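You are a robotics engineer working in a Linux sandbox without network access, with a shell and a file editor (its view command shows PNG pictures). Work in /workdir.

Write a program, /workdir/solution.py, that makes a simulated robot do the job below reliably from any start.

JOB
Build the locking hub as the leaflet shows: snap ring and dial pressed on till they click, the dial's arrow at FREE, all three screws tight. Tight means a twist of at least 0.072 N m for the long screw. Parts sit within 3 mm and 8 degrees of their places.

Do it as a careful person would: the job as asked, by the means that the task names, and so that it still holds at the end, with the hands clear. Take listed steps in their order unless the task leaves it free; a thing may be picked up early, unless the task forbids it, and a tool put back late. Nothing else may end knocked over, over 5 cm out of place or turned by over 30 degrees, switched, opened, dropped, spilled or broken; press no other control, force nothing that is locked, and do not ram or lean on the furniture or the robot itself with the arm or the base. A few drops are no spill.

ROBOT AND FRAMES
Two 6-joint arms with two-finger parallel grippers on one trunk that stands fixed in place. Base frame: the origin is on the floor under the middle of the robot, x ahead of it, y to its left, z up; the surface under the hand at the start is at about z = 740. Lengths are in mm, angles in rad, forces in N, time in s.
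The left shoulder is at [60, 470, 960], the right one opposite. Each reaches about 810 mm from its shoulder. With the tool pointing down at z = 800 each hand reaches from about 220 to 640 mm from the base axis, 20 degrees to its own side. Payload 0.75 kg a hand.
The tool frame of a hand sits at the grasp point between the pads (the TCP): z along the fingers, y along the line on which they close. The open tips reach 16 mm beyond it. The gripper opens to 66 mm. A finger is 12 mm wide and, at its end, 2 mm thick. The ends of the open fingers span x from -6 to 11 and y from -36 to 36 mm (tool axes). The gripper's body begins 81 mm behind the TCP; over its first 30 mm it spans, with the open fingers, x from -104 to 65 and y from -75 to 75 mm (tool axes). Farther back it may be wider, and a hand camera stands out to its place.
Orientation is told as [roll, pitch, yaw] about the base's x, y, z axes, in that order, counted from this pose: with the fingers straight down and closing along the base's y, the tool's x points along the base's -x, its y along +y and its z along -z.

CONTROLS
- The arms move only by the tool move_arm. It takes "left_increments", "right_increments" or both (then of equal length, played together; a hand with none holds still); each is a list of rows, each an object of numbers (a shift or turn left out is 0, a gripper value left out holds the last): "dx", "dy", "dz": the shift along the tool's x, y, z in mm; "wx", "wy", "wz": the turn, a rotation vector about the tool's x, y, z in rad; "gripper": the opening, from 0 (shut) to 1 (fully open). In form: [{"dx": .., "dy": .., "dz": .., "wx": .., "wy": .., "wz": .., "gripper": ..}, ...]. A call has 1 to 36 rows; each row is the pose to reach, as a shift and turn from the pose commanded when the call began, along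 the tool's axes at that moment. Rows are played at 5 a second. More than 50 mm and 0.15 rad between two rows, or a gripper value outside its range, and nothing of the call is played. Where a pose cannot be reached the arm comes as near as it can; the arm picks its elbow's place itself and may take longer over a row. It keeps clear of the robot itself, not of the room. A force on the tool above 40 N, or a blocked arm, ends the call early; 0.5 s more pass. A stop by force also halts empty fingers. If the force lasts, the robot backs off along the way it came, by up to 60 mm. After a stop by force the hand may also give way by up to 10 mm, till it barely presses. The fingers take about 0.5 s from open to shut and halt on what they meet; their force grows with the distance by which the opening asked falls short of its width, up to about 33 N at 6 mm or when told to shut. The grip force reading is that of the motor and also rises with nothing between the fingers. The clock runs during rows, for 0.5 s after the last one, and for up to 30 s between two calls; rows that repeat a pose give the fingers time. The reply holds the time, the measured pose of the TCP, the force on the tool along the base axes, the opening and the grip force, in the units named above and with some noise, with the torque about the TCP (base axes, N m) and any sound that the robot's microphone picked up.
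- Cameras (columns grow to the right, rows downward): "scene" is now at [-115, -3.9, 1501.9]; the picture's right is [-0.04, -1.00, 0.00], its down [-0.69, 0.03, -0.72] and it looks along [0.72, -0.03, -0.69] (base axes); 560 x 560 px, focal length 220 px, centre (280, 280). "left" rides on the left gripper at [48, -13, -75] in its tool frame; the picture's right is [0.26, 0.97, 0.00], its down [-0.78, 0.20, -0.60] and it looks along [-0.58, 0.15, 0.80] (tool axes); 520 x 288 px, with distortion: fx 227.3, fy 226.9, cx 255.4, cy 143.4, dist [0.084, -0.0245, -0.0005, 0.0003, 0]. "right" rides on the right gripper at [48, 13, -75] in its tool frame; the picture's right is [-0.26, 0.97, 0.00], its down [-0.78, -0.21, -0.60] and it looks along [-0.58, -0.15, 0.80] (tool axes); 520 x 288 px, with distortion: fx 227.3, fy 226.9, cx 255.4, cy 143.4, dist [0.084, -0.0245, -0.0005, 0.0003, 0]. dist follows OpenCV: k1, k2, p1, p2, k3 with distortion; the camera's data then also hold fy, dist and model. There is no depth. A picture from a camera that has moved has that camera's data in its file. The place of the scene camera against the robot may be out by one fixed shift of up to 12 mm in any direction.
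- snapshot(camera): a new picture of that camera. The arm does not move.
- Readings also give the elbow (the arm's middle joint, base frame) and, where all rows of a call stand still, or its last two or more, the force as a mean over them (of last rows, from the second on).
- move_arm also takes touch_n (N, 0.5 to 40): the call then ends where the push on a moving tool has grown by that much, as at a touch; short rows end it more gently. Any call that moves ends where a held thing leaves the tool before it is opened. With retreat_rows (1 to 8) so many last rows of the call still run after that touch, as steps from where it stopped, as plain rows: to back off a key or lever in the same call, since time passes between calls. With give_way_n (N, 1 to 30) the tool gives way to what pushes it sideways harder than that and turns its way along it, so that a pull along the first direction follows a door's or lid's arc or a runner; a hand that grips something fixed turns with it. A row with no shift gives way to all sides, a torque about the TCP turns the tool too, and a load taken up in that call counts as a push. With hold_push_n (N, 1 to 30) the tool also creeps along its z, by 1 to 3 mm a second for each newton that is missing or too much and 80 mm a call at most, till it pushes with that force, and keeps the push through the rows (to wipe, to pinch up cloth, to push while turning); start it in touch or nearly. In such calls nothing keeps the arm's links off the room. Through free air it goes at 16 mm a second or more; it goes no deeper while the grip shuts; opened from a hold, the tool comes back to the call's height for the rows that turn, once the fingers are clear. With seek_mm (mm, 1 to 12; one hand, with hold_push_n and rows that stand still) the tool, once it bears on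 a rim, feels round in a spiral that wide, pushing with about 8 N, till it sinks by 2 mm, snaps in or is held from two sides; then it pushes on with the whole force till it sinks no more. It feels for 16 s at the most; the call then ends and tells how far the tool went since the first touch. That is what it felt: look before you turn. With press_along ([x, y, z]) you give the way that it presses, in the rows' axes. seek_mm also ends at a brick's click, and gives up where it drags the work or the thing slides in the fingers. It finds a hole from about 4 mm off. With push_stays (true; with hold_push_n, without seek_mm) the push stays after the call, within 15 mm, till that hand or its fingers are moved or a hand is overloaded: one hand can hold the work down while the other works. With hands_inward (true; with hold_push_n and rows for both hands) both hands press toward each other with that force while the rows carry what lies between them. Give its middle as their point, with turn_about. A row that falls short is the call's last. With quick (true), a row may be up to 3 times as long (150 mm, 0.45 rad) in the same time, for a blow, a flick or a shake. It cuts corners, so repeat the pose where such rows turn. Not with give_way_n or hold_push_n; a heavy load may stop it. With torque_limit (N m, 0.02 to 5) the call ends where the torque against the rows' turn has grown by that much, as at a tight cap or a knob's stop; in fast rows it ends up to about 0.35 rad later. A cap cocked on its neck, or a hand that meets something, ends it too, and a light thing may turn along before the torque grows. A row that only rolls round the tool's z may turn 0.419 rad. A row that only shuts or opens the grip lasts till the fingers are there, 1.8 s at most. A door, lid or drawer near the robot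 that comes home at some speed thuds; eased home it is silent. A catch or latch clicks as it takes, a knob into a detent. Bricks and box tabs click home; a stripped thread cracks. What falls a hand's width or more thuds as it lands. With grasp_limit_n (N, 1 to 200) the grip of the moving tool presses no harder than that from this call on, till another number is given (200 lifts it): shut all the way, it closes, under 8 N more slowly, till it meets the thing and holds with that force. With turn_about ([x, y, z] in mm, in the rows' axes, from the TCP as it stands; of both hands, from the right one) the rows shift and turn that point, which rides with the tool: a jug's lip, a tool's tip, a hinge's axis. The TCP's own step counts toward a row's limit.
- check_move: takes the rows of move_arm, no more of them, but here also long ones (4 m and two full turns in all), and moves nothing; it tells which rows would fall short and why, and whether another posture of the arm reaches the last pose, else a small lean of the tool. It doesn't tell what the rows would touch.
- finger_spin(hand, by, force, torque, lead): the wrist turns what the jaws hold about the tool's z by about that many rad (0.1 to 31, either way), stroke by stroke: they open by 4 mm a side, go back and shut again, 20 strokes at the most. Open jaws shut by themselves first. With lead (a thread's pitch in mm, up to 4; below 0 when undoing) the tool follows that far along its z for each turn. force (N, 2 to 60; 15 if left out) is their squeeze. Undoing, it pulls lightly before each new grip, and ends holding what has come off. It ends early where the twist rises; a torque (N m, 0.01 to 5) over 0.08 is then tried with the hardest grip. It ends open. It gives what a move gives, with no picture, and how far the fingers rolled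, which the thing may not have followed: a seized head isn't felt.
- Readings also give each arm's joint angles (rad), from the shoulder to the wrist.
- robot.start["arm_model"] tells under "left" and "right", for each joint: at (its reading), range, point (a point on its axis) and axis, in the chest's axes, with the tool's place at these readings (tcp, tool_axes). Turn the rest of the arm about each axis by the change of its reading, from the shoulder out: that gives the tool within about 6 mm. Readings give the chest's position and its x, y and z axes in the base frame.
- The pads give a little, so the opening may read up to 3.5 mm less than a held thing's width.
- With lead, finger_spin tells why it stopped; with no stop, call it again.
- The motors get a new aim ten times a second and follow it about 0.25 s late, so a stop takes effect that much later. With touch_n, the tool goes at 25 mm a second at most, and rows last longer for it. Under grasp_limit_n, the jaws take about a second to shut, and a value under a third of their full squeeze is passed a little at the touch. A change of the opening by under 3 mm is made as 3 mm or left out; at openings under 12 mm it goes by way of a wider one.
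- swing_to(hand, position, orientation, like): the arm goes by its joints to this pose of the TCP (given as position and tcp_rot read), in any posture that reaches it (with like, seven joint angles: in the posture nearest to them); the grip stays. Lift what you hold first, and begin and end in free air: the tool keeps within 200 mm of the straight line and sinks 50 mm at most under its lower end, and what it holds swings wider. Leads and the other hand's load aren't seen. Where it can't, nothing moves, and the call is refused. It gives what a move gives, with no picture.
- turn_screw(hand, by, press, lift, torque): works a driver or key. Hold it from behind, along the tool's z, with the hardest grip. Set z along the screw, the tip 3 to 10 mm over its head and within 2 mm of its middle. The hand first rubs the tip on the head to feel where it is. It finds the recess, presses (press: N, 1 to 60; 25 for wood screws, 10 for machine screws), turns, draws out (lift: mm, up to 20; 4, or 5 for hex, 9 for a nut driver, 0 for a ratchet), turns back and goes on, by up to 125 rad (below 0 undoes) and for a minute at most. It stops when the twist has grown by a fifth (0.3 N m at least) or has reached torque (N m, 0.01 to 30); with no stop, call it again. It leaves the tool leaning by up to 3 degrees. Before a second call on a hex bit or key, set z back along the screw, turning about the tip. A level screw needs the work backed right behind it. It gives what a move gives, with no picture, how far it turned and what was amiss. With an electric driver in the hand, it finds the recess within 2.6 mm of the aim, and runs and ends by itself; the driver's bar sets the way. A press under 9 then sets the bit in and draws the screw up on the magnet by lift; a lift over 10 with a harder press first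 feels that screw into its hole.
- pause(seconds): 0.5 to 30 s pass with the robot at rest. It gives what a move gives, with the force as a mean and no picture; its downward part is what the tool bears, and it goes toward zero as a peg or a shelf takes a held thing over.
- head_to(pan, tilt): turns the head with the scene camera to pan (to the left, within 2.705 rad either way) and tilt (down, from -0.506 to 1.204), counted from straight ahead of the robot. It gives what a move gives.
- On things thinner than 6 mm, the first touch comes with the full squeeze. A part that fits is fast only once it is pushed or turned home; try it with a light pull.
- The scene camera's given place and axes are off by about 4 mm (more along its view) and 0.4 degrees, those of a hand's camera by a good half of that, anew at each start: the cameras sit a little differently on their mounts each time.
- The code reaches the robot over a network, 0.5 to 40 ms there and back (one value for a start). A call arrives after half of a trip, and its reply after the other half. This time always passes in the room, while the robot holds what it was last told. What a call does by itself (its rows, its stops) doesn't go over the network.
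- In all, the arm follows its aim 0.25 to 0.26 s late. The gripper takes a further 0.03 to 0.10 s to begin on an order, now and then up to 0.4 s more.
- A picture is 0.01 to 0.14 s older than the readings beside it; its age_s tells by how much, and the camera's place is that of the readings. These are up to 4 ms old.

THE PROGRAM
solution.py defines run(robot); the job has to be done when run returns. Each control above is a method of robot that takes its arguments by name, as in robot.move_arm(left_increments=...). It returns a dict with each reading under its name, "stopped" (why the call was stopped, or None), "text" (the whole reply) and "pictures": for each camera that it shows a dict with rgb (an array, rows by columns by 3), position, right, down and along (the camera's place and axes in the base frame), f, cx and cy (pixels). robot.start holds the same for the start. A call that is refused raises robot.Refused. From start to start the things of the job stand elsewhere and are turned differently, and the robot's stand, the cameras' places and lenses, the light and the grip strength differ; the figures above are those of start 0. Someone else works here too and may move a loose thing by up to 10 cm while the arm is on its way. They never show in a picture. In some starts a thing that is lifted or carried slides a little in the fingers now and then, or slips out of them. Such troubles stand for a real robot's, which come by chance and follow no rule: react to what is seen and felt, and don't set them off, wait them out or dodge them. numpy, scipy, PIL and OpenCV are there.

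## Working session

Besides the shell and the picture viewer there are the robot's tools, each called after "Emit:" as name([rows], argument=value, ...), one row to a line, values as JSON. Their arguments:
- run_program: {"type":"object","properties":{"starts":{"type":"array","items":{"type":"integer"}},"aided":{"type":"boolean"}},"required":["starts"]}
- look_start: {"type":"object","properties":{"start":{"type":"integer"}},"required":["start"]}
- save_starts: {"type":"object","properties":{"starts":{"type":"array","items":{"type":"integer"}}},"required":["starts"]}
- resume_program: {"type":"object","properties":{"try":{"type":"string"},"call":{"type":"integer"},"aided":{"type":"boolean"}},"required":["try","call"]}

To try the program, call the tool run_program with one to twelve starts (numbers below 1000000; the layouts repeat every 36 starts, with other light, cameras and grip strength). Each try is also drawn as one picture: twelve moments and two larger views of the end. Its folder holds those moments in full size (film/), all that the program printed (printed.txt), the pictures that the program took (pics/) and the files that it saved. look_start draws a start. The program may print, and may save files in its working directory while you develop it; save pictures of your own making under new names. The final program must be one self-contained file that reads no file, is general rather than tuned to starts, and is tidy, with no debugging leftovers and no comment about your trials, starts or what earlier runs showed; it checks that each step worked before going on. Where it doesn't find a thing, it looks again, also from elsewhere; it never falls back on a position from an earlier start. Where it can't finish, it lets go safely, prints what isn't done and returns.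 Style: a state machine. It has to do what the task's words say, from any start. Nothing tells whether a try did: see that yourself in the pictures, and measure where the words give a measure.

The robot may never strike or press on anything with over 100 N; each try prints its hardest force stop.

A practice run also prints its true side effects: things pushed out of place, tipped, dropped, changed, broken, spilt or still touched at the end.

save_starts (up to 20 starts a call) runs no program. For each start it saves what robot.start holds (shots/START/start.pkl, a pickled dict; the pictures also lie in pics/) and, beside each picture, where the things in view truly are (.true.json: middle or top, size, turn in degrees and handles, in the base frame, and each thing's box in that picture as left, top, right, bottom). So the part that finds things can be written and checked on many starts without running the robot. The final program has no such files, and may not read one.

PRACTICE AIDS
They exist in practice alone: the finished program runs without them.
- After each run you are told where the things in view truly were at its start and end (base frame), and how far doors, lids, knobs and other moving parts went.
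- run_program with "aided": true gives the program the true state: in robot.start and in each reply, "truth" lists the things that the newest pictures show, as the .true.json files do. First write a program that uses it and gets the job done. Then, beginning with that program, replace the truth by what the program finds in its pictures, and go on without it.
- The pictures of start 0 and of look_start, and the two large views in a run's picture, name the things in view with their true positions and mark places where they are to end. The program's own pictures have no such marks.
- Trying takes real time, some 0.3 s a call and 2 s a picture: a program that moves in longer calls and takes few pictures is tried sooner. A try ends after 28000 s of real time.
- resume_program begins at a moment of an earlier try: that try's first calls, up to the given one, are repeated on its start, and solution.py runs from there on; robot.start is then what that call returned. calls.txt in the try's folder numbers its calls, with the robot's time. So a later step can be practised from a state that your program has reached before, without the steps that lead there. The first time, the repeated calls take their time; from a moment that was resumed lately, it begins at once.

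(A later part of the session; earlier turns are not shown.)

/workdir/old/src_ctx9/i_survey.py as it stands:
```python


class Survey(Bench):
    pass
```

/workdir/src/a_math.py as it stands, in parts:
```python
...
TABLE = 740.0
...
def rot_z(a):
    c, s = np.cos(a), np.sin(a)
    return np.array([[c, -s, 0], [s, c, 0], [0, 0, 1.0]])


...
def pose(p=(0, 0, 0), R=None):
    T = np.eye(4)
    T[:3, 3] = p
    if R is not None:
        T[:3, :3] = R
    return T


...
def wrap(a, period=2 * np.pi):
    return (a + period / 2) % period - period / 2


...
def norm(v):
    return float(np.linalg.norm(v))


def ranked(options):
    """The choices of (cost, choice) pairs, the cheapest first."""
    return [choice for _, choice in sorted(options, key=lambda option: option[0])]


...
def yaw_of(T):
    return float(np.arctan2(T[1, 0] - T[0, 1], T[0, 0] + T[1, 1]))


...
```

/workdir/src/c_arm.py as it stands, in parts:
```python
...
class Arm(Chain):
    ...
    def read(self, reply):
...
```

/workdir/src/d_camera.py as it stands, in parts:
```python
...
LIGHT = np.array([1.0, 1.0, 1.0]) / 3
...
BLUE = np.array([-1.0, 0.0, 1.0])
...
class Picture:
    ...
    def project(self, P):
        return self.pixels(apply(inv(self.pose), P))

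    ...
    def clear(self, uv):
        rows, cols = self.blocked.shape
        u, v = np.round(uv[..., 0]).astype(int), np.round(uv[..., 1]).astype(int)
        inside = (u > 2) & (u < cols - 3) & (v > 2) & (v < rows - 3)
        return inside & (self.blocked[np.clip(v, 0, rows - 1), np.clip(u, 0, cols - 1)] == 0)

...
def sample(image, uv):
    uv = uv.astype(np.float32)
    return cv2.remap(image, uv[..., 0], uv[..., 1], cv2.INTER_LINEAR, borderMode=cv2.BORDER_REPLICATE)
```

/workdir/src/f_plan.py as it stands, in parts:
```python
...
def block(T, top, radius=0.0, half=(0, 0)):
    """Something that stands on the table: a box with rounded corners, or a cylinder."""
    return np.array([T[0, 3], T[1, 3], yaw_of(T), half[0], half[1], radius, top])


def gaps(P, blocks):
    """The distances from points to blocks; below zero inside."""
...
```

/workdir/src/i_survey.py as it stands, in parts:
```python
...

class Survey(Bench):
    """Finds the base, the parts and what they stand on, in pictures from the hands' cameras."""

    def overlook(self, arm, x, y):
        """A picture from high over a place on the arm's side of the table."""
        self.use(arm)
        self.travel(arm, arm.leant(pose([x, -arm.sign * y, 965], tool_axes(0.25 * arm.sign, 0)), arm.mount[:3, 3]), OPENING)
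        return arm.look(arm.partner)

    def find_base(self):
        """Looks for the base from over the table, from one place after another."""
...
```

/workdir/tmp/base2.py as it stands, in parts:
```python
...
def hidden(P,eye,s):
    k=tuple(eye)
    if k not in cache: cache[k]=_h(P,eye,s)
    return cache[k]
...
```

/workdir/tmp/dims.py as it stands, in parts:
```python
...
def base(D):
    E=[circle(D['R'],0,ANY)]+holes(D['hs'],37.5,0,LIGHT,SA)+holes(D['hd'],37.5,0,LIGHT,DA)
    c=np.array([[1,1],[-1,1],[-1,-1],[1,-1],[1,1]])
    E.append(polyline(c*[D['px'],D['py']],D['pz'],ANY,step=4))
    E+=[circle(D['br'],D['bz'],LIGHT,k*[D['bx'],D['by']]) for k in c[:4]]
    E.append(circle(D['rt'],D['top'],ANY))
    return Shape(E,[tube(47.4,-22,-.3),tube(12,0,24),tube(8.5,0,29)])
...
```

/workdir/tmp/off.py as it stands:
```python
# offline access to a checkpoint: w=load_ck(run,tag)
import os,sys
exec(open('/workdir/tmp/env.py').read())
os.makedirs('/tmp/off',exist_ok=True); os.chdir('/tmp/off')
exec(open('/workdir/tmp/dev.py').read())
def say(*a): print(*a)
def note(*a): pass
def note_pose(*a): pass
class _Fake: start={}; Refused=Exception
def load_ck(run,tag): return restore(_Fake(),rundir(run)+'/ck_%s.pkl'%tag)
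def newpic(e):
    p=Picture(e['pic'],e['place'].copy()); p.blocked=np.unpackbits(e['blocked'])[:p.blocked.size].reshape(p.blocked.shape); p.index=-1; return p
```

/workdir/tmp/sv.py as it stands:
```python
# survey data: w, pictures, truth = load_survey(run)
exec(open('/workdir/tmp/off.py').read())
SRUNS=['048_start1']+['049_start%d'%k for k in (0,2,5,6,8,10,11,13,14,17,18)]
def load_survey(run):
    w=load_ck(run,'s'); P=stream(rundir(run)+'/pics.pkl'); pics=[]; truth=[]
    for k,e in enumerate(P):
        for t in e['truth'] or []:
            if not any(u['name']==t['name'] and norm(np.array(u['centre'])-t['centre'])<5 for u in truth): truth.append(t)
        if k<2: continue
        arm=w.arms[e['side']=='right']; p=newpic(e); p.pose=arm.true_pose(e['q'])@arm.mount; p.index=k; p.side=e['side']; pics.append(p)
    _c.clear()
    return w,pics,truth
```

View /workdir/tmp/v.png

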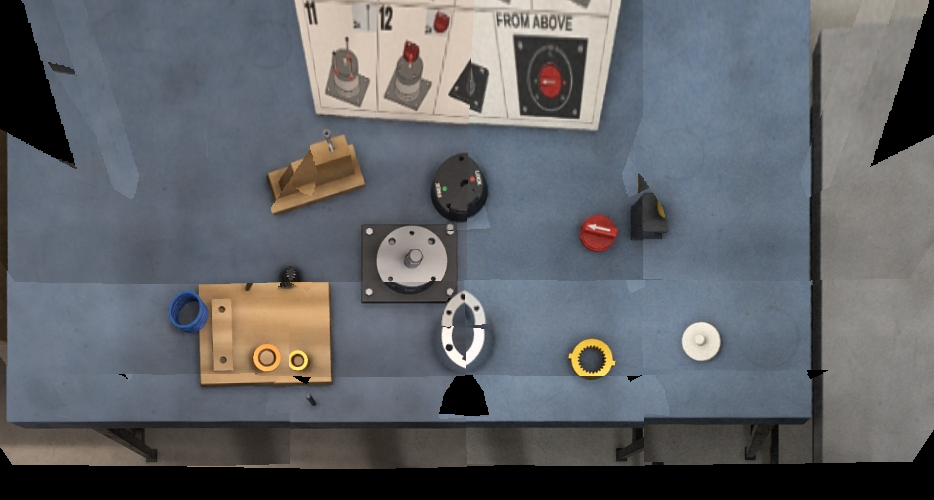

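```bash
cd /workdir && python3 - <<'E'
s=open('src/i_survey.py').read()
s=s.replace('''

class Survey(Bench):''','''CELL = 3.0
GRID = np.stack(np.meshgrid(np.arange(170, 900, CELL), np.arange(-760, 760, CELL), TABLE, indexing="ij"), -1)[:, :, 0]


def view_worth(picture, P):
    """How well a picture shows these points: best from near and from above, and not at all if they are hidden."""
    ray = picture.pose[:3, 3] - P
    distance = np.linalg.norm(ray, axis=-1)
    return picture.clear(picture.project(P)) * (ray[..., 2] / distance) * (300.0 / distance) ** 2


def footprint(mask, half, turns):
    """The pose of the rectangle on the table that a mask over the grid fills best, with none of it round about."""
    ticks = np.arange(-int(norm(half) / CELL) - 5, int(norm(half) / CELL) + 6) * CELL
    P, found = np.stack(np.meshgrid(ticks, ticks, -1e3, indexing="ij"), -1)[:, :, 0], []
    for turn in turns:
        depth = gaps(P, [block(pose(R=rot_z(turn)), 0.0, half=half)])[..., 0]
        inside, outside = (depth > -25) & (depth < -2), (depth > 2) & (depth < 12)
        value = cv2.filter2D(mask.astype(np.float32), -1, inside / inside.sum() - outside / outside.sum())
        found.append((-value.max(), pose(GRID.reshape(-1, 3)[value.argmax()], rot_z(turn))))
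    return ranked(found)[0]


class Survey(Bench):''')
s+='''
    def colours(self, pictures):
        """Marks in each picture what is not the table's top, and tells for the grid what is bare and what is wood."""
        round_base = GRID[abs(np.linalg.norm(GRID - self.base.pose[:3, 3], axis=-1) - 190) < 90][None, ::7]
        worth, bare, wood = (np.zeros((len(pictures), *GRID.shape[:2])) for _ in range(3))
        for k, picture in enumerate(pictures):
            usual = np.median(np.vstack([sample(other.tones, other.project(round_base))[view_worth(other, round_base) > 0.2]
                                         for other in pictures if other.side == picture.side]), 0)
            change = ndimage.gaussian_filter(picture.tones, (0.8, 0.8, 0)) - usual
            light = change @ LIGHT
            alike = np.linalg.norm(change - light[..., None], axis=-1) < 7.0
            picture.odd = ~alike | (abs(light - np.median(np.append(light[alike], 0))) > 30.0)
            uv, worth[k] = picture.project(GRID), view_worth(picture, GRID)
            bare[k], wood[k] = sample(1.0 * ~picture.odd, uv), sample(1.0 * (change @ BLUE < -32.0), uv)
        good = worth > np.maximum(0.5 * worth.max(0), 0.08)
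        return (good * bare).max(0) > 0.5, (good * wood).sum(0) > 0.7 * good.sum(0)
'''
open('src/i_survey.py','w').write(s)
E
cat > tmp/t3.py <<'E'
exec(open('/workdir/tmp/sv.py').read())
ims=[]
for r in SRUNS[:12]:
    w,pics,truth=load_survey(r); t0=time.time()
    bare,wood=w.colours(pics); t1=time.time()
    out=[r]
    T={t['name']:t for t in truth}
    for n,m,half,turns in (('gear board',wood,(75,100),np.arange(-1.55,1.6,.05)),('long screw holder',wood,(30,70),np.arange(-1.55,1.6,.05)),('hub leaflet',~bare,(96,210),np.arange(-.5,.51,.05))):
        S=footprint(m,half,turns); out+=[np.round(S[:2,3]-T[n]['centre'][:2]),round(np.degrees(wrap(yaw_of(S)-np.radians(T[n]['yaw']+90),np.pi)))]
    print(*out,'t %.1f %.1f'%(t1-t0,time.time()-t1))
    ims.append((np.dstack([0*bare,wood*255,bare*160])[::-1,::-1]).astype('u1'))
cv2.imwrite('/workdir/tmp/v.png',np.vstack([np.hstack(ims[k:k+3]) for k in range(0,12,3)])[...,::-1])
E
python3 tmp/t3.py
```

```text
048_start1 [4. 6.] -1 [13.  1.] 7 [8. 5.] 0 t 1.3 1.6
049_start0 [4. 1.] 0 [13.  1.] 0 [-678.  348.] -1 t 1.4 1.6
049_start2 [5. 7.] 0 [11.  3.] -1 [12.  2.] 1 t 1.4 1.5
049_start5 [ 28. 444.] 36 [15. 12.] -2 [-659. -255.] -6 t 1.4 1.5
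049_start6 [ 4. -1.] 1 [11. -2.] 0 [13. -2.] 2 t 1.1 1.4
049_start8 [5. 3.] 0 [7. 1.] -1 [ 9. -2.] 1 t 1.2 1.4
049_start10 [11.  6.] 2 [18.  5.] -4 [-627. -150.] 4 t 1.2 1.4
049_start11 [ 2. -2.] -2 [ 7. -5.] -2 [ 3. -5.] -2 t 1.2 1.1
049_start13 [7. 4.] 1 [6. 1.] 3 [-651. -337.] -8 t 0.9 1.1
049_start14 [1. 5.] 1 [5. 4.] 1 [5. 3.] -1 t 0.9 1.1
049_start17 [6. 4.] 0 [16.  0.] 1 [11. -2.] -1 t 0.9 1.1
049_start18 [10.  7.] -1 [14. 12.] -1 [-639. -159.] -4 t 0.9 1.2
```

View /workdir/tmp/v.png

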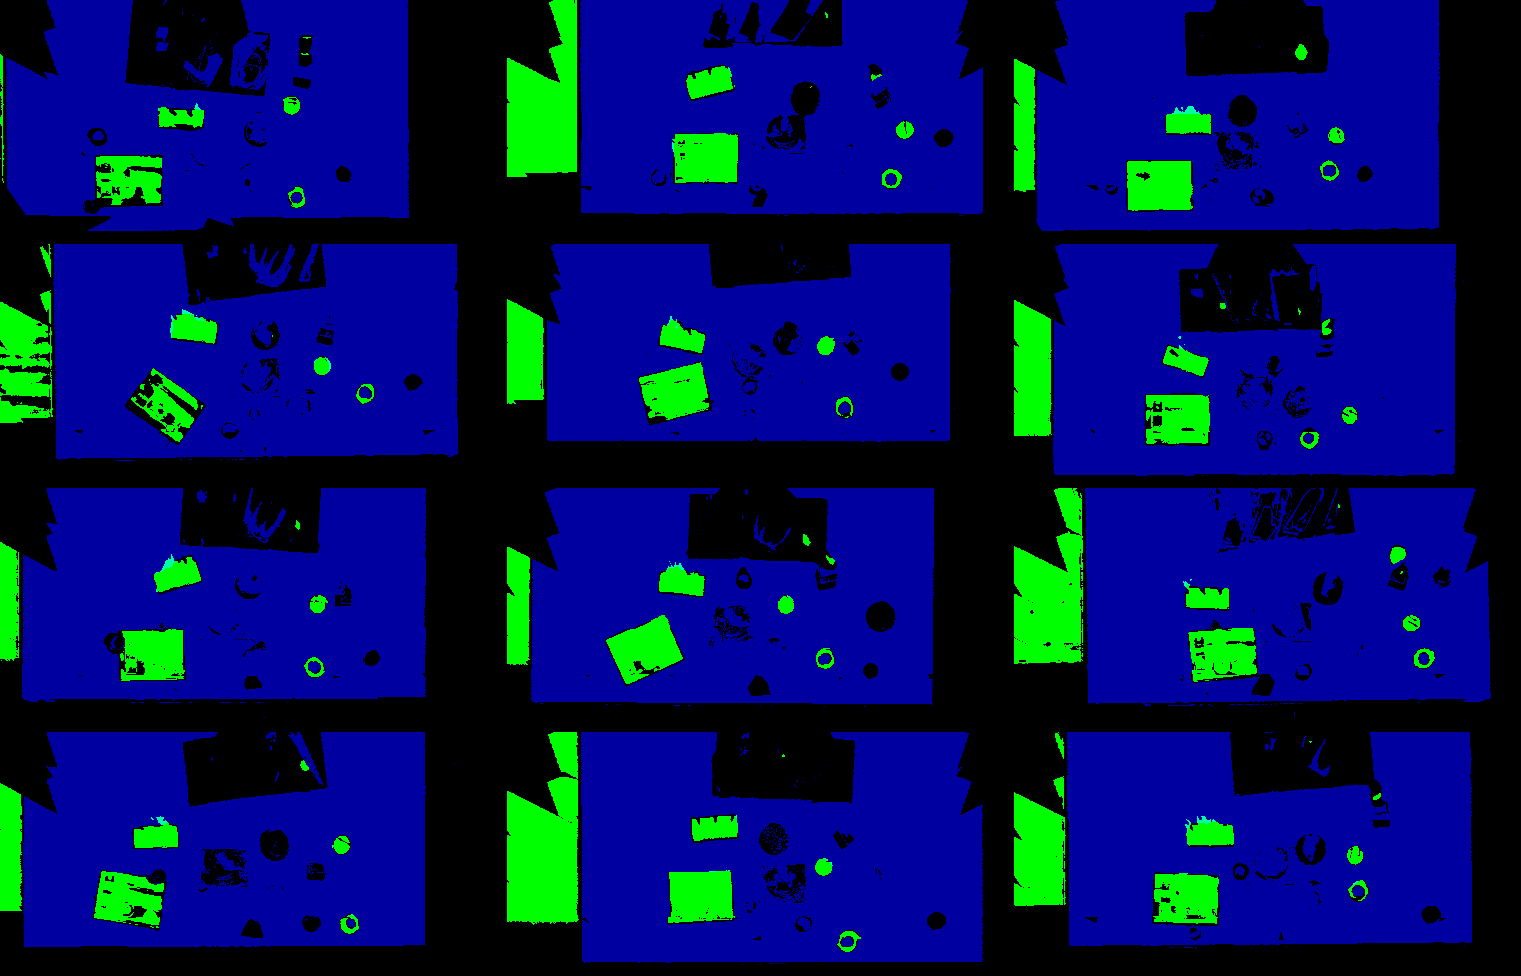

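```bash
cd /workdir && wc -l src/*.py && cat b.sh d.sh
```

```text
  114 src/a_math.py
  109 src/b_kin.py
  215 src/c_arm.py
   88 src/d_camera.py
  279 src/d_fit.py
  132 src/e_shapes.py
  146 src/f_plan.py
  292 src/h_work.py
   81 src/i_survey.py
  448 src/k_job.py
 1904 total
#!/bin/bash
# dev build: ./b.sh tmp/xN.py
cd /workdir; cat src/*.py tmp/dev.py "$@" > solution.py; python3 -m py_compile solution.py && echo built
#!/bin/bash
# last run's debug output
cd /workdir; cut -c1-${2:-250} $(ls -d runs/* | tail -${1:-1} | head -1)/dbg.txt
```

```bash
cd /workdir && cat src/a_math.py src/b_kin.py src/c_arm.py
```

```text
from itertools import islice, product

import cv2
import numpy as np
from scipy import ndimage
from scipy.optimize import least_squares
from scipy.spatial.distance import cdist
from scipy.spatial.transform import Rotation

UP = np.array([0.0, 0.0, 1.0])
TABLE = 740.0


# ---------------------------------------------------------------- geometry

def rot_x(a):
    c, s = np.cos(a), np.sin(a)
    return np.array([[1.0, 0, 0], [0, c, -s], [0, s, c]])


def rot_y(a):
    c, s = np.cos(a), np.sin(a)
    return np.array([[c, 0, s], [0, 1.0, 0], [-s, 0, c]])


def rot_z(a):
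    c, s = np.cos(a), np.sin(a)
    return np.array([[c, -s, 0], [s, c, 0], [0, 0, 1.0]])


def rot_exp(w):
    return cv2.Rodrigues(np.asarray(w, float))[0]


def rot_log(R):
    return Rotation.from_matrix(R).as_rotvec()


def pose(p=(0, 0, 0), R=None):
    T = np.eye(4)
    T[:3, 3] = p
    if R is not None:
        T[:3, :3] = R
    return T


def inv(T):
    return pose(-T[:3, :3].T @ T[:3, 3], T[:3, :3].T)


def apply(T, P):
    return np.asarray(P, float) @ T[:3, :3].T + T[:3, 3]


def carry(T, P):
    """Points in each of many poses."""
    return np.einsum("...ij,pj->...pi", T[..., :3, :3], P[:, :3]) + T[..., None, :3, 3]


def shifted(T, d):
    T = T.copy()
    T[..., :3, 3] += d
    return T


def twist(x):
    """The small motion given by a shift and a rotation vector."""
    return pose(x[:3], rot_exp(x[3:]))


def untwist(T):
    return np.r_[T[:3, 3], rot_log(T[:3, :3])]


def adjoint(T):
    """Carries small motions from the axes of frame T into the axes that T is given in."""
    R = T[:3, :3]
    return np.block([[R, np.cross(T[:3, 3], R.T).T], [np.zeros((3, 3)), R]])


def wrap(a, period=2 * np.pi):
    return (a + period / 2) % period - period / 2


def unit(v):
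    return v / np.maximum(np.linalg.norm(v, axis=-1, keepdims=True), 1e-9)


def norm(v):
    return float(np.linalg.norm(v))


def ranked(options):
    """The choices of (cost, choice) pairs, the cheapest first."""
    return [choice for _, choice in sorted(options, key=lambda option: option[0])]


def polar(r, angle, z=0.0):
    return np.array([r * np.cos(angle), r * np.sin(angle), z])


def yaw_of(T):
    return float(np.arctan2(T[1, 0] - T[0, 1], T[0, 0] + T[1, 1]))


def tilt_of(T):
    return float(np.arccos(np.clip(T[2, 2], -1, 1)))


def turn_between(a, b):
    """The shortest rotation that takes direction a to direction b."""
    axis = np.cross(a, b)
    return rot_exp(unit(axis) * np.arctan2(norm(axis), a @ b))



# ---------------------------------------------------------------- kinematics

TOOL_DOWN = np.diag([-1.0, 1.0, -1.0])
UPPER_ARM = np.array([59.55, 0.0, 300.0])
FOREARM = 300.0
HAND = 199.75
FULL_STRETCH = 598.0
EASY_LOW = np.array([-2.9, -1.7, 0.2, -2.6, 0.2, -2.93])
EASY_HIGH = np.array([2.9, 1.19, 2.98, 2.6, 2.08, 2.93])
WRIST_SAG = 8e-3
STIFFNESS = np.array([60.0, 280.0, 270.0, 55.0, 110.0, 6.0])


def tool_axes(heading, lean):
    """Fingers pointing down and, by `lean`, forward along `heading`; they close on a level line."""
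    return rot_z(heading) @ rot_y(-lean) @ TOOL_DOWN


def heading_of(T):
    return float(np.arctan2(-T[0, 1], T[1, 1]))


class Chain:
    """The joints of one arm.

    `offsets` holds what the six readings and the shoulder's place are out by, and `trim` the small motion
    that is still to be added where the hand is at work.
    """

    def __init__(self, side):
        self.sign = 1.0 if side == "right" else -1.0
        self.shoulder = np.array([60.0, -470.0 * self.sign, 960.0])
        self.offsets, self.trim = np.zeros(9), np.eye(4)

    def nominal(self, q):
        A = rot_z(self.sign * q[0]) @ rot_y(q[1])
        elbow = self.shoulder + A @ UPPER_ARM
        A = A @ rot_y(q[2])
        wrist = elbow + FOREARM * A[:, 2]
        A = A @ rot_z(self.sign * q[3]) @ rot_y(q[4]) @ rot_z(self.sign * q[5])
        return pose(wrist + HAND * A[:, 2], A)

    def solve(self, T):
        """The joints that give nominal poses, or the stretched arm that comes nearest to them."""
        x, y, z = np.moveaxis(T[..., :3, 3] - HAND * T[..., :3, 2] - self.shoulder, -1, 0)
        upper, bend, d = norm(UPPER_ARM), np.arctan2(UPPER_ARM[0], UPPER_ARM[2]), np.sqrt(x * x + y * y + z * z)
        lift = np.arccos(np.clip((upper ** 2 + d * d - FOREARM ** 2) / (2 * upper * d), -1, 1))
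        q0, q1 = np.arctan2(y, x), np.arctan2(np.hypot(x, y), z) - lift - bend
        q2 = np.arccos(np.clip((d * d - upper ** 2 - FOREARM ** 2) / (2 * upper * FOREARM), -1, 1)) + bend
        c, s, cc, ss = np.cos(q0), np.sin(q0), np.cos(q1 + q2), np.sin(q1 + q2)
        forearm = np.array([[c * cc, s * cc, -ss], [-s, c, 0 * c], [c * ss, s * ss, cc]])
        M = np.einsum("ik...,...kj->ij...", forearm, T[..., :3, :3])
        return np.stack([self.sign * q0, q1, q2, self.sign * np.arctan2(M[1, 2], M[0, 2]),
                         np.arccos(np.clip(M[2, 2], -1, 1)), self.sign * np.arctan2(M[2, 1], -M[2, 0])], -1)

    def error(self, q):
        """True joints less read joints: the offsets, and the wrist giving under the hand's weight."""
        A = rot_y(q[1] + q[2]) @ rot_z(self.sign * q[3])
        moment = np.cross(A @ [np.sin(q[4]), 0, np.cos(q[4])], -UP)
        sag = WRIST_SAG * np.array([0, 0, 0, self.sign * moment @ A[:, 2], moment @ A[:, 1], 0])
        return self.offsets[:6] + sag

    def true_pose(self, q):
        return self.trim @ shifted(self.nominal(q + self.error(q)), self.offsets[6:])

    def joints(self, T):
        """The joint readings at which the tool truly has this pose."""
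        q = self.solve(shifted(inv(self.trim) @ T, -self.offsets[6:]))
        return q - self.error(q - self.offsets[:6])

    def strain(self, q, point, force, torque):
        """How far the motors' aims must lead the joints to bear on a point of the tool (N and N m, base axes)."""
        T, load = self.nominal(q), np.zeros(6)
        for joint, nudge in enumerate(1e-5 * np.eye(6)):
            S = self.nominal(q + nudge)
            load[joint] = (apply(S, point) - apply(T, point)) @ force / 1000 + rot_log(S[:3, :3] @ T[:3, :3].T) @ torque
        return load / 1e-5 / STIFFNESS

    def azimuth(self, point):
        return float(np.arctan2(point[1] - self.shoulder[1], point[0] - self.shoulder[0]))

    def stretch(self, T):
        return np.linalg.norm(T[..., :3, 3] - HAND * T[..., :3, 2] - self.shoulder - self.offsets[6:], axis=-1)

    def slack(self, T):
        """How far poses lie within the arm's easy range, in mm; below zero they lie outside."""
        q, stretch = self.solve(shifted(T, -self.offsets[6:])) - self.offsets[:6], self.stretch(T)
        joints = np.minimum(q - EASY_LOW, EASY_HIGH - q).min(-1)
        return np.minimum(np.minimum(FULL_STRETCH - stretch, stretch - 190.0), 200.0 * joints)

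    def raised(self, T, level):
        """A pose over T at this height at least, drawn toward the shoulder as far as the reach needs."""
        T = shifted(T, UP * max(level - T[2, 3], 0))
        inward = polar(-2.0, self.azimuth(T[:3, 3] - HAND * T[:3, 2]))
        while self.stretch(T) > FULL_STRETCH + 2.0:
            T = shifted(T, inward)
        return T

    def leant(self, T, point):
        """Pose T, tipped about a point of the tool as far as the reach needs."""
        centre = apply(T, point)
        R = rot_exp(polar(0.01, self.azimuth(centre) - np.pi / 2))
        for _ in range(30):
            if self.stretch(T) < FULL_STRETCH + 3.0:
                break
            T = pose(centre + R @ (T[:3, 3] - centre), R @ T[:3, :3])
        return T


# ---------------------------------------------------------------- arms

OPENING = 66.0
ROW_KEYS = ("dx", "dy", "dz", "wx", "wy", "wz")
FRICTION = np.array([0.0022, 0.014, 0.006, 0.002, 0.003, 0.003])
REVERSAL = np.array([0.0008, 0.004, 0.002, 0.0015, 0.0015, 0.0015])
STICKING = np.array([0.004, 0.018, 0.015, 0.012, 0.015])
OUT_OF_REACH = "out of reach"
PINCH = np.array([3.0, 0.0, 14.0])


class Trouble(Exception):
    """A step did not work out."""


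class Arm(Chain):
    """Drives one arm to true poses.

    Each joint trails its motor's aim by a band of friction, so the aim leads in the way that the joint is
    to go. What is left of the miss after a free move goes into `command`, the pose believed commanded.
    """

    def __init__(self, robot, side):
        super().__init__(side)
        self.robot, self.side = robot, side
        self.mount, self.blank = nominal_mount(self.sign), None
        self.way = np.zeros(6)
        self.held, self.partner, self.heard = None, None, False
        self.rest = pose([300, -400 * self.sign, 980], tool_axes(0.2 * self.sign, 0))
        self.read(robot.start)
        self.goal = self.q.copy()
        self.command = self.nominal(self.q)

    def read(self, reply):
        roll, pitch, yaw = reply[self.side + "_tcp_rot"]
        self.q = self.solve(pose(reply[self.side + "_position"], rot_z(yaw) @ rot_y(pitch) @ rot_x(roll) @ TOOL_DOWN))
        self.tool = self.true_pose(self.q)
        self.width = float(reply[self.side + "_gripper_width"])
        self.squeeze = float(reply[self.side + "_finger_force"])
        self.force = np.array(reply[self.side + "_wrist_force"], float)
        self.reply = reply
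        self.heard |= any(line.startswith("heard") and ("snap" in line or "click" in line)
                          for line in reply["text"].splitlines())

    def rows(self, poses):
        return [dict(zip(ROW_KEYS, map(float, untwist(inv(self.command) @ T)))) for T in poses]

    def can_follow(self, path):
        """Whether the robot finds a list of joint readings in reach, and clear of itself."""
        rows = self.rows([self.nominal(q) for q in path[::-1 - len(path) // 36][::-1]])
        return "fall short" not in self.robot.check_move(**{self.side + "_increments": rows})["text"]

    def play(self, aims, opening=None, **options):
        """Plays poses as rows; tells why they were stopped, if they were."""
        poses = [self.command]
        for T in aims:
            step = untwist(inv(poses[-1]) @ T)
            n = int(np.ceil(max(norm(step[:3]) / 47.0, norm(step[3:]) / 0.14, 1e-6)))
            poses += [poses[-1] @ twist(step * k / n) for k in range(1, n)] + [T]
        for first in range(1, len(poses), 36):
            chunk = poses[first:first + 36]
            rows = self.rows(chunk)
            if opening is not None:
                rows[0]["gripper"] = float(np.clip(opening / OPENING, 0, 1))
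            self.read(self.robot.move_arm(**{self.side + "_increments": rows}, **options))
            self.partner.read(self.reply)
            self.command = chunk[-1]
            stopped = self.reply["stopped"] or "as far as the arm can" in self.reply["text"] and OUT_OF_REACH
            if stopped:
                self.goal, self.command = self.q.copy(), self.nominal(self.q)
                return stopped
        return None

    def follow(self, path, opening=None, free=True, **options):
        """Runs through a list of joint readings. `free` tells that the tool touches nothing at the end."""
        aims, last = [], self.q if free else self.goal
        for q in path:
            turning = np.where(np.sign(q - last) == self.way, True, abs(q - last) > REVERSAL)
            self.way, last = np.where(turning, np.sign(q - last), self.way), np.where(turning, q, last)
            aims.append(self.nominal(q + FRICTION * self.way))
        self.goal = path[-1]
        stopped = self.play(aims, opening, **options)
        if free and not stopped:
            here, wanted = self.nominal(self.q), self.nominal(self.goal)
            shift, turn = here[:3, 3] - wanted[:3, 3], rot_log(here[:3, :3] @ wanted[:3, :3].T)
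            shift *= 0.5 + 0.5 * abs(shift) / (abs(shift) + 3.0)
            turn *= 0.4 + 0.5 * norm(turn) / (norm(turn) + 0.02)
            self.command = pose(self.command[:3, 3] + shift, rot_exp(turn) @ self.command[:3, :3])
        return stopped

    def line_path(self, start, end, speed):
        """Joint readings along a straight line, `speed` mm apart at most."""
        shift, turn = end[:3, 3] - start[:3, 3], rot_log(start[:3, :3].T @ end[:3, :3])
        n = int(np.ceil(max(norm(shift), 300.0 * norm(turn)) / speed - 1e-6))
        return [self.joints(pose(start[:3, 3] + shift * k / n, start[:3, :3] @ rot_exp(turn * k / n)))
                for k in range(1, n + 1)]

    @staticmethod
    def joint_path(start, end, speed=42.0):
        """Joint readings from one posture to another, easing in and out."""
        n = int(np.ceil((abs(end - start) * [650, 650, 450, 300, 350, 300]).max() / speed)) + 2
        steps = np.cumsum(np.minimum(np.minimum(np.arange(1, n + 1), np.arange(n, 0, -1)), 3.0))
        return [start + (end - start) * s / steps[-1] for s in steps]

    def line(self, T, speed=20.0, opening=None, free=True, **options):
        path = self.line_path(self.tool if free else self.true_pose(self.goal), T, speed)
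        return self.follow(path or [self.joints(T)], opening, free, **options)

    def miss(self, T, point):
        """By how much a point that rides on the tool is off the place where pose T would put it."""
        return apply(self.tool, point) - apply(T, point)

    def lead_in(self, T, point, drop):
        """A move of the joints that ends at a pose, coming down with a slight turn so that none of them sticks."""
        centre, turns = apply(T, point), [rot_exp(0.03 * unit(np.array(v) - 1.0)) for v in np.ndindex(3, 3, 3)]
        starts = np.array([pose(centre + UP * drop + R @ (T[:3, 3] - centre), R @ T[:3, :3]) for R in turns])
        moves = self.joints(T) - np.array([self.joints(S) for S in starts])
        slip = np.minimum(abs(moves[:, :5]) / STICKING, 1.3)
        overreach = np.maximum(self.stretch(starts) - FULL_STRETCH - 3.0, 0)
        return moves[(slip.min(1) + 0.2 * slip.mean(1) - overreach).argmax()]

    def approach(self, T, point, within, short=3.0, drop=14.0):
        """Comes down toward a pose, again and again till a point of the tool stops close over its place.

        Gives the joint readings on this way as a function of the height over the pose.
        """
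        q, move = self.joints(T), self.lead_in(T, point, drop)

        def way(height):
            return q - move * height / drop

        for k in range(6):
            if self.follow([way(1.1 * drop)] * 3 + [way(height) for height in np.linspace(drop, short, 6)[1:]]):
                raise Trouble("the hand met something on its way down")
            miss = self.miss(self.true_pose(self.goal), point)
            if norm(miss[:2]) < within + 0.1 * k and abs(miss[2]) < 1.0 + 0.3 * k:
                break
        say('   approach', k, miss @ rot_z(self.azimuth(T[:3, 3])))
        return way

    def sink(self, T, point, until, most):
        """Goes down over a pose till a point of the tool is `until` over its place, or `most` N move it no farther."""
        height, push = self.miss(T, point)[2], 0.0
        while height > until and push <= most:
            if push:
                stopped = self.press(shifted(T, UP * (height - 1.0)), point, -UP * push, rows=2)
            else:
                stopped = self.line(shifted(T, UP * max(height - 6.0, until - 3.0)), 2.5, free=False)
            before, height = height, self.miss(T, point)[2]
            say('    push %.0f' % push, self.miss(T, point) @ rot_z(self.azimuth(T[:3, 3])), 'F', np.round(self.force @ rot_z(self.azimuth(T[:3, 3]))), 'w', self.width, extra(self.reply)[:80])
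            if stopped:
                break
            push = max(push - 3.0, 0.0) if before - height > (0.7 if push else 2.5) else push + 3.0
        return height

    def relax(self):
        """Takes the load off the tool where it stands."""
        self.press(self.tool, PINCH, [0, 0, 0], rows=2)

    def rise(self, by):
        if self.line(self.raised(self.tool, self.tool[2, 3] + by), 6.0):
            raise Trouble("the hand did not come up freely")

    def press(self, T, point, force, torque=(0, 0, 0), rows=1, **options):
        """Aims at a pose, and beyond it by as much as gives this load at a point of the tool and no other."""
        self.goal = self.joints(T)
        lead = FRICTION * self.way + self.strain(self.goal, point, np.array(force, float), np.array(torque, float))
        start, aim = self.solve(self.command), self.goal + lead
        return self.play([self.nominal(start + (aim - start) * k / rows) for k in range(1, rows + 1)], **options)

    def sweep(self, poses, point, force, **options):
        """Runs through poses while a point of the tool bears on something with this force."""
        aims = []
        for q in map(self.joints, poses):
            self.way, self.goal = np.where(abs(q - self.goal) > REVERSAL, np.sign(q - self.goal), self.way), q
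            aims.append(self.nominal(q + FRICTION * self.way + self.strain(q, point, force, np.zeros(3))))
        return self.play(aims, **options)

    def grip(self, opening, rows=3, **options):
        return self.play([self.command] * rows, opening, **options)

    def set_trim(self, trim):
        self.trim = twist(untwist(trim))
        self.tool = self.true_pose(self.q)

    def holds(self):
        """Whether the part that was taken is still between the fingers."""
        return bool(self.held) and self.squeeze > 4.0 and abs(self.width - self.held.width) < 2.0 + 0.1 * self.held.width

    def sees(self, T, P):
        """Which points the camera would see past the open fingers from pose T."""
        return self.blank.clear(self.blank.pixels(apply(inv(T @ self.mount), P)))

    def hulls(self):
        """The corners of the fingers' pieces, and of those of the hand behind them."""
        fingers = [points for hull in FINGER_HULLS for points in on_fingers(hull, self.width)]
        return [apply(self.tool, points) for points in fingers + HAND_HULLS]

    def learn_camera(self):
        """Measures how the camera sits on the hand, by the open fingers in its picture."""
        score, mount = fit_mount(self.robot.snapshot(camera=self.side)["pictures"][self.side], self.sign, self.width)
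        say('mount', self.side, round(score, 2))
        if score > 0.5:
            self.mount = mount
        self.blank = self.look()
        return score > 0.5

    def look(self, *others):
        """A picture from the hand's camera, with its own fingers and these other hands masked."""
        picture = Picture(self.robot.snapshot(camera=self.side)["pictures"][self.side], self.tool @ self.mount)
        for hull in self.hulls()[:-len(HAND_HULLS)] + [hull for other in others for hull in other.hulls()]:
            picture.cover(hull)
        return picture
```

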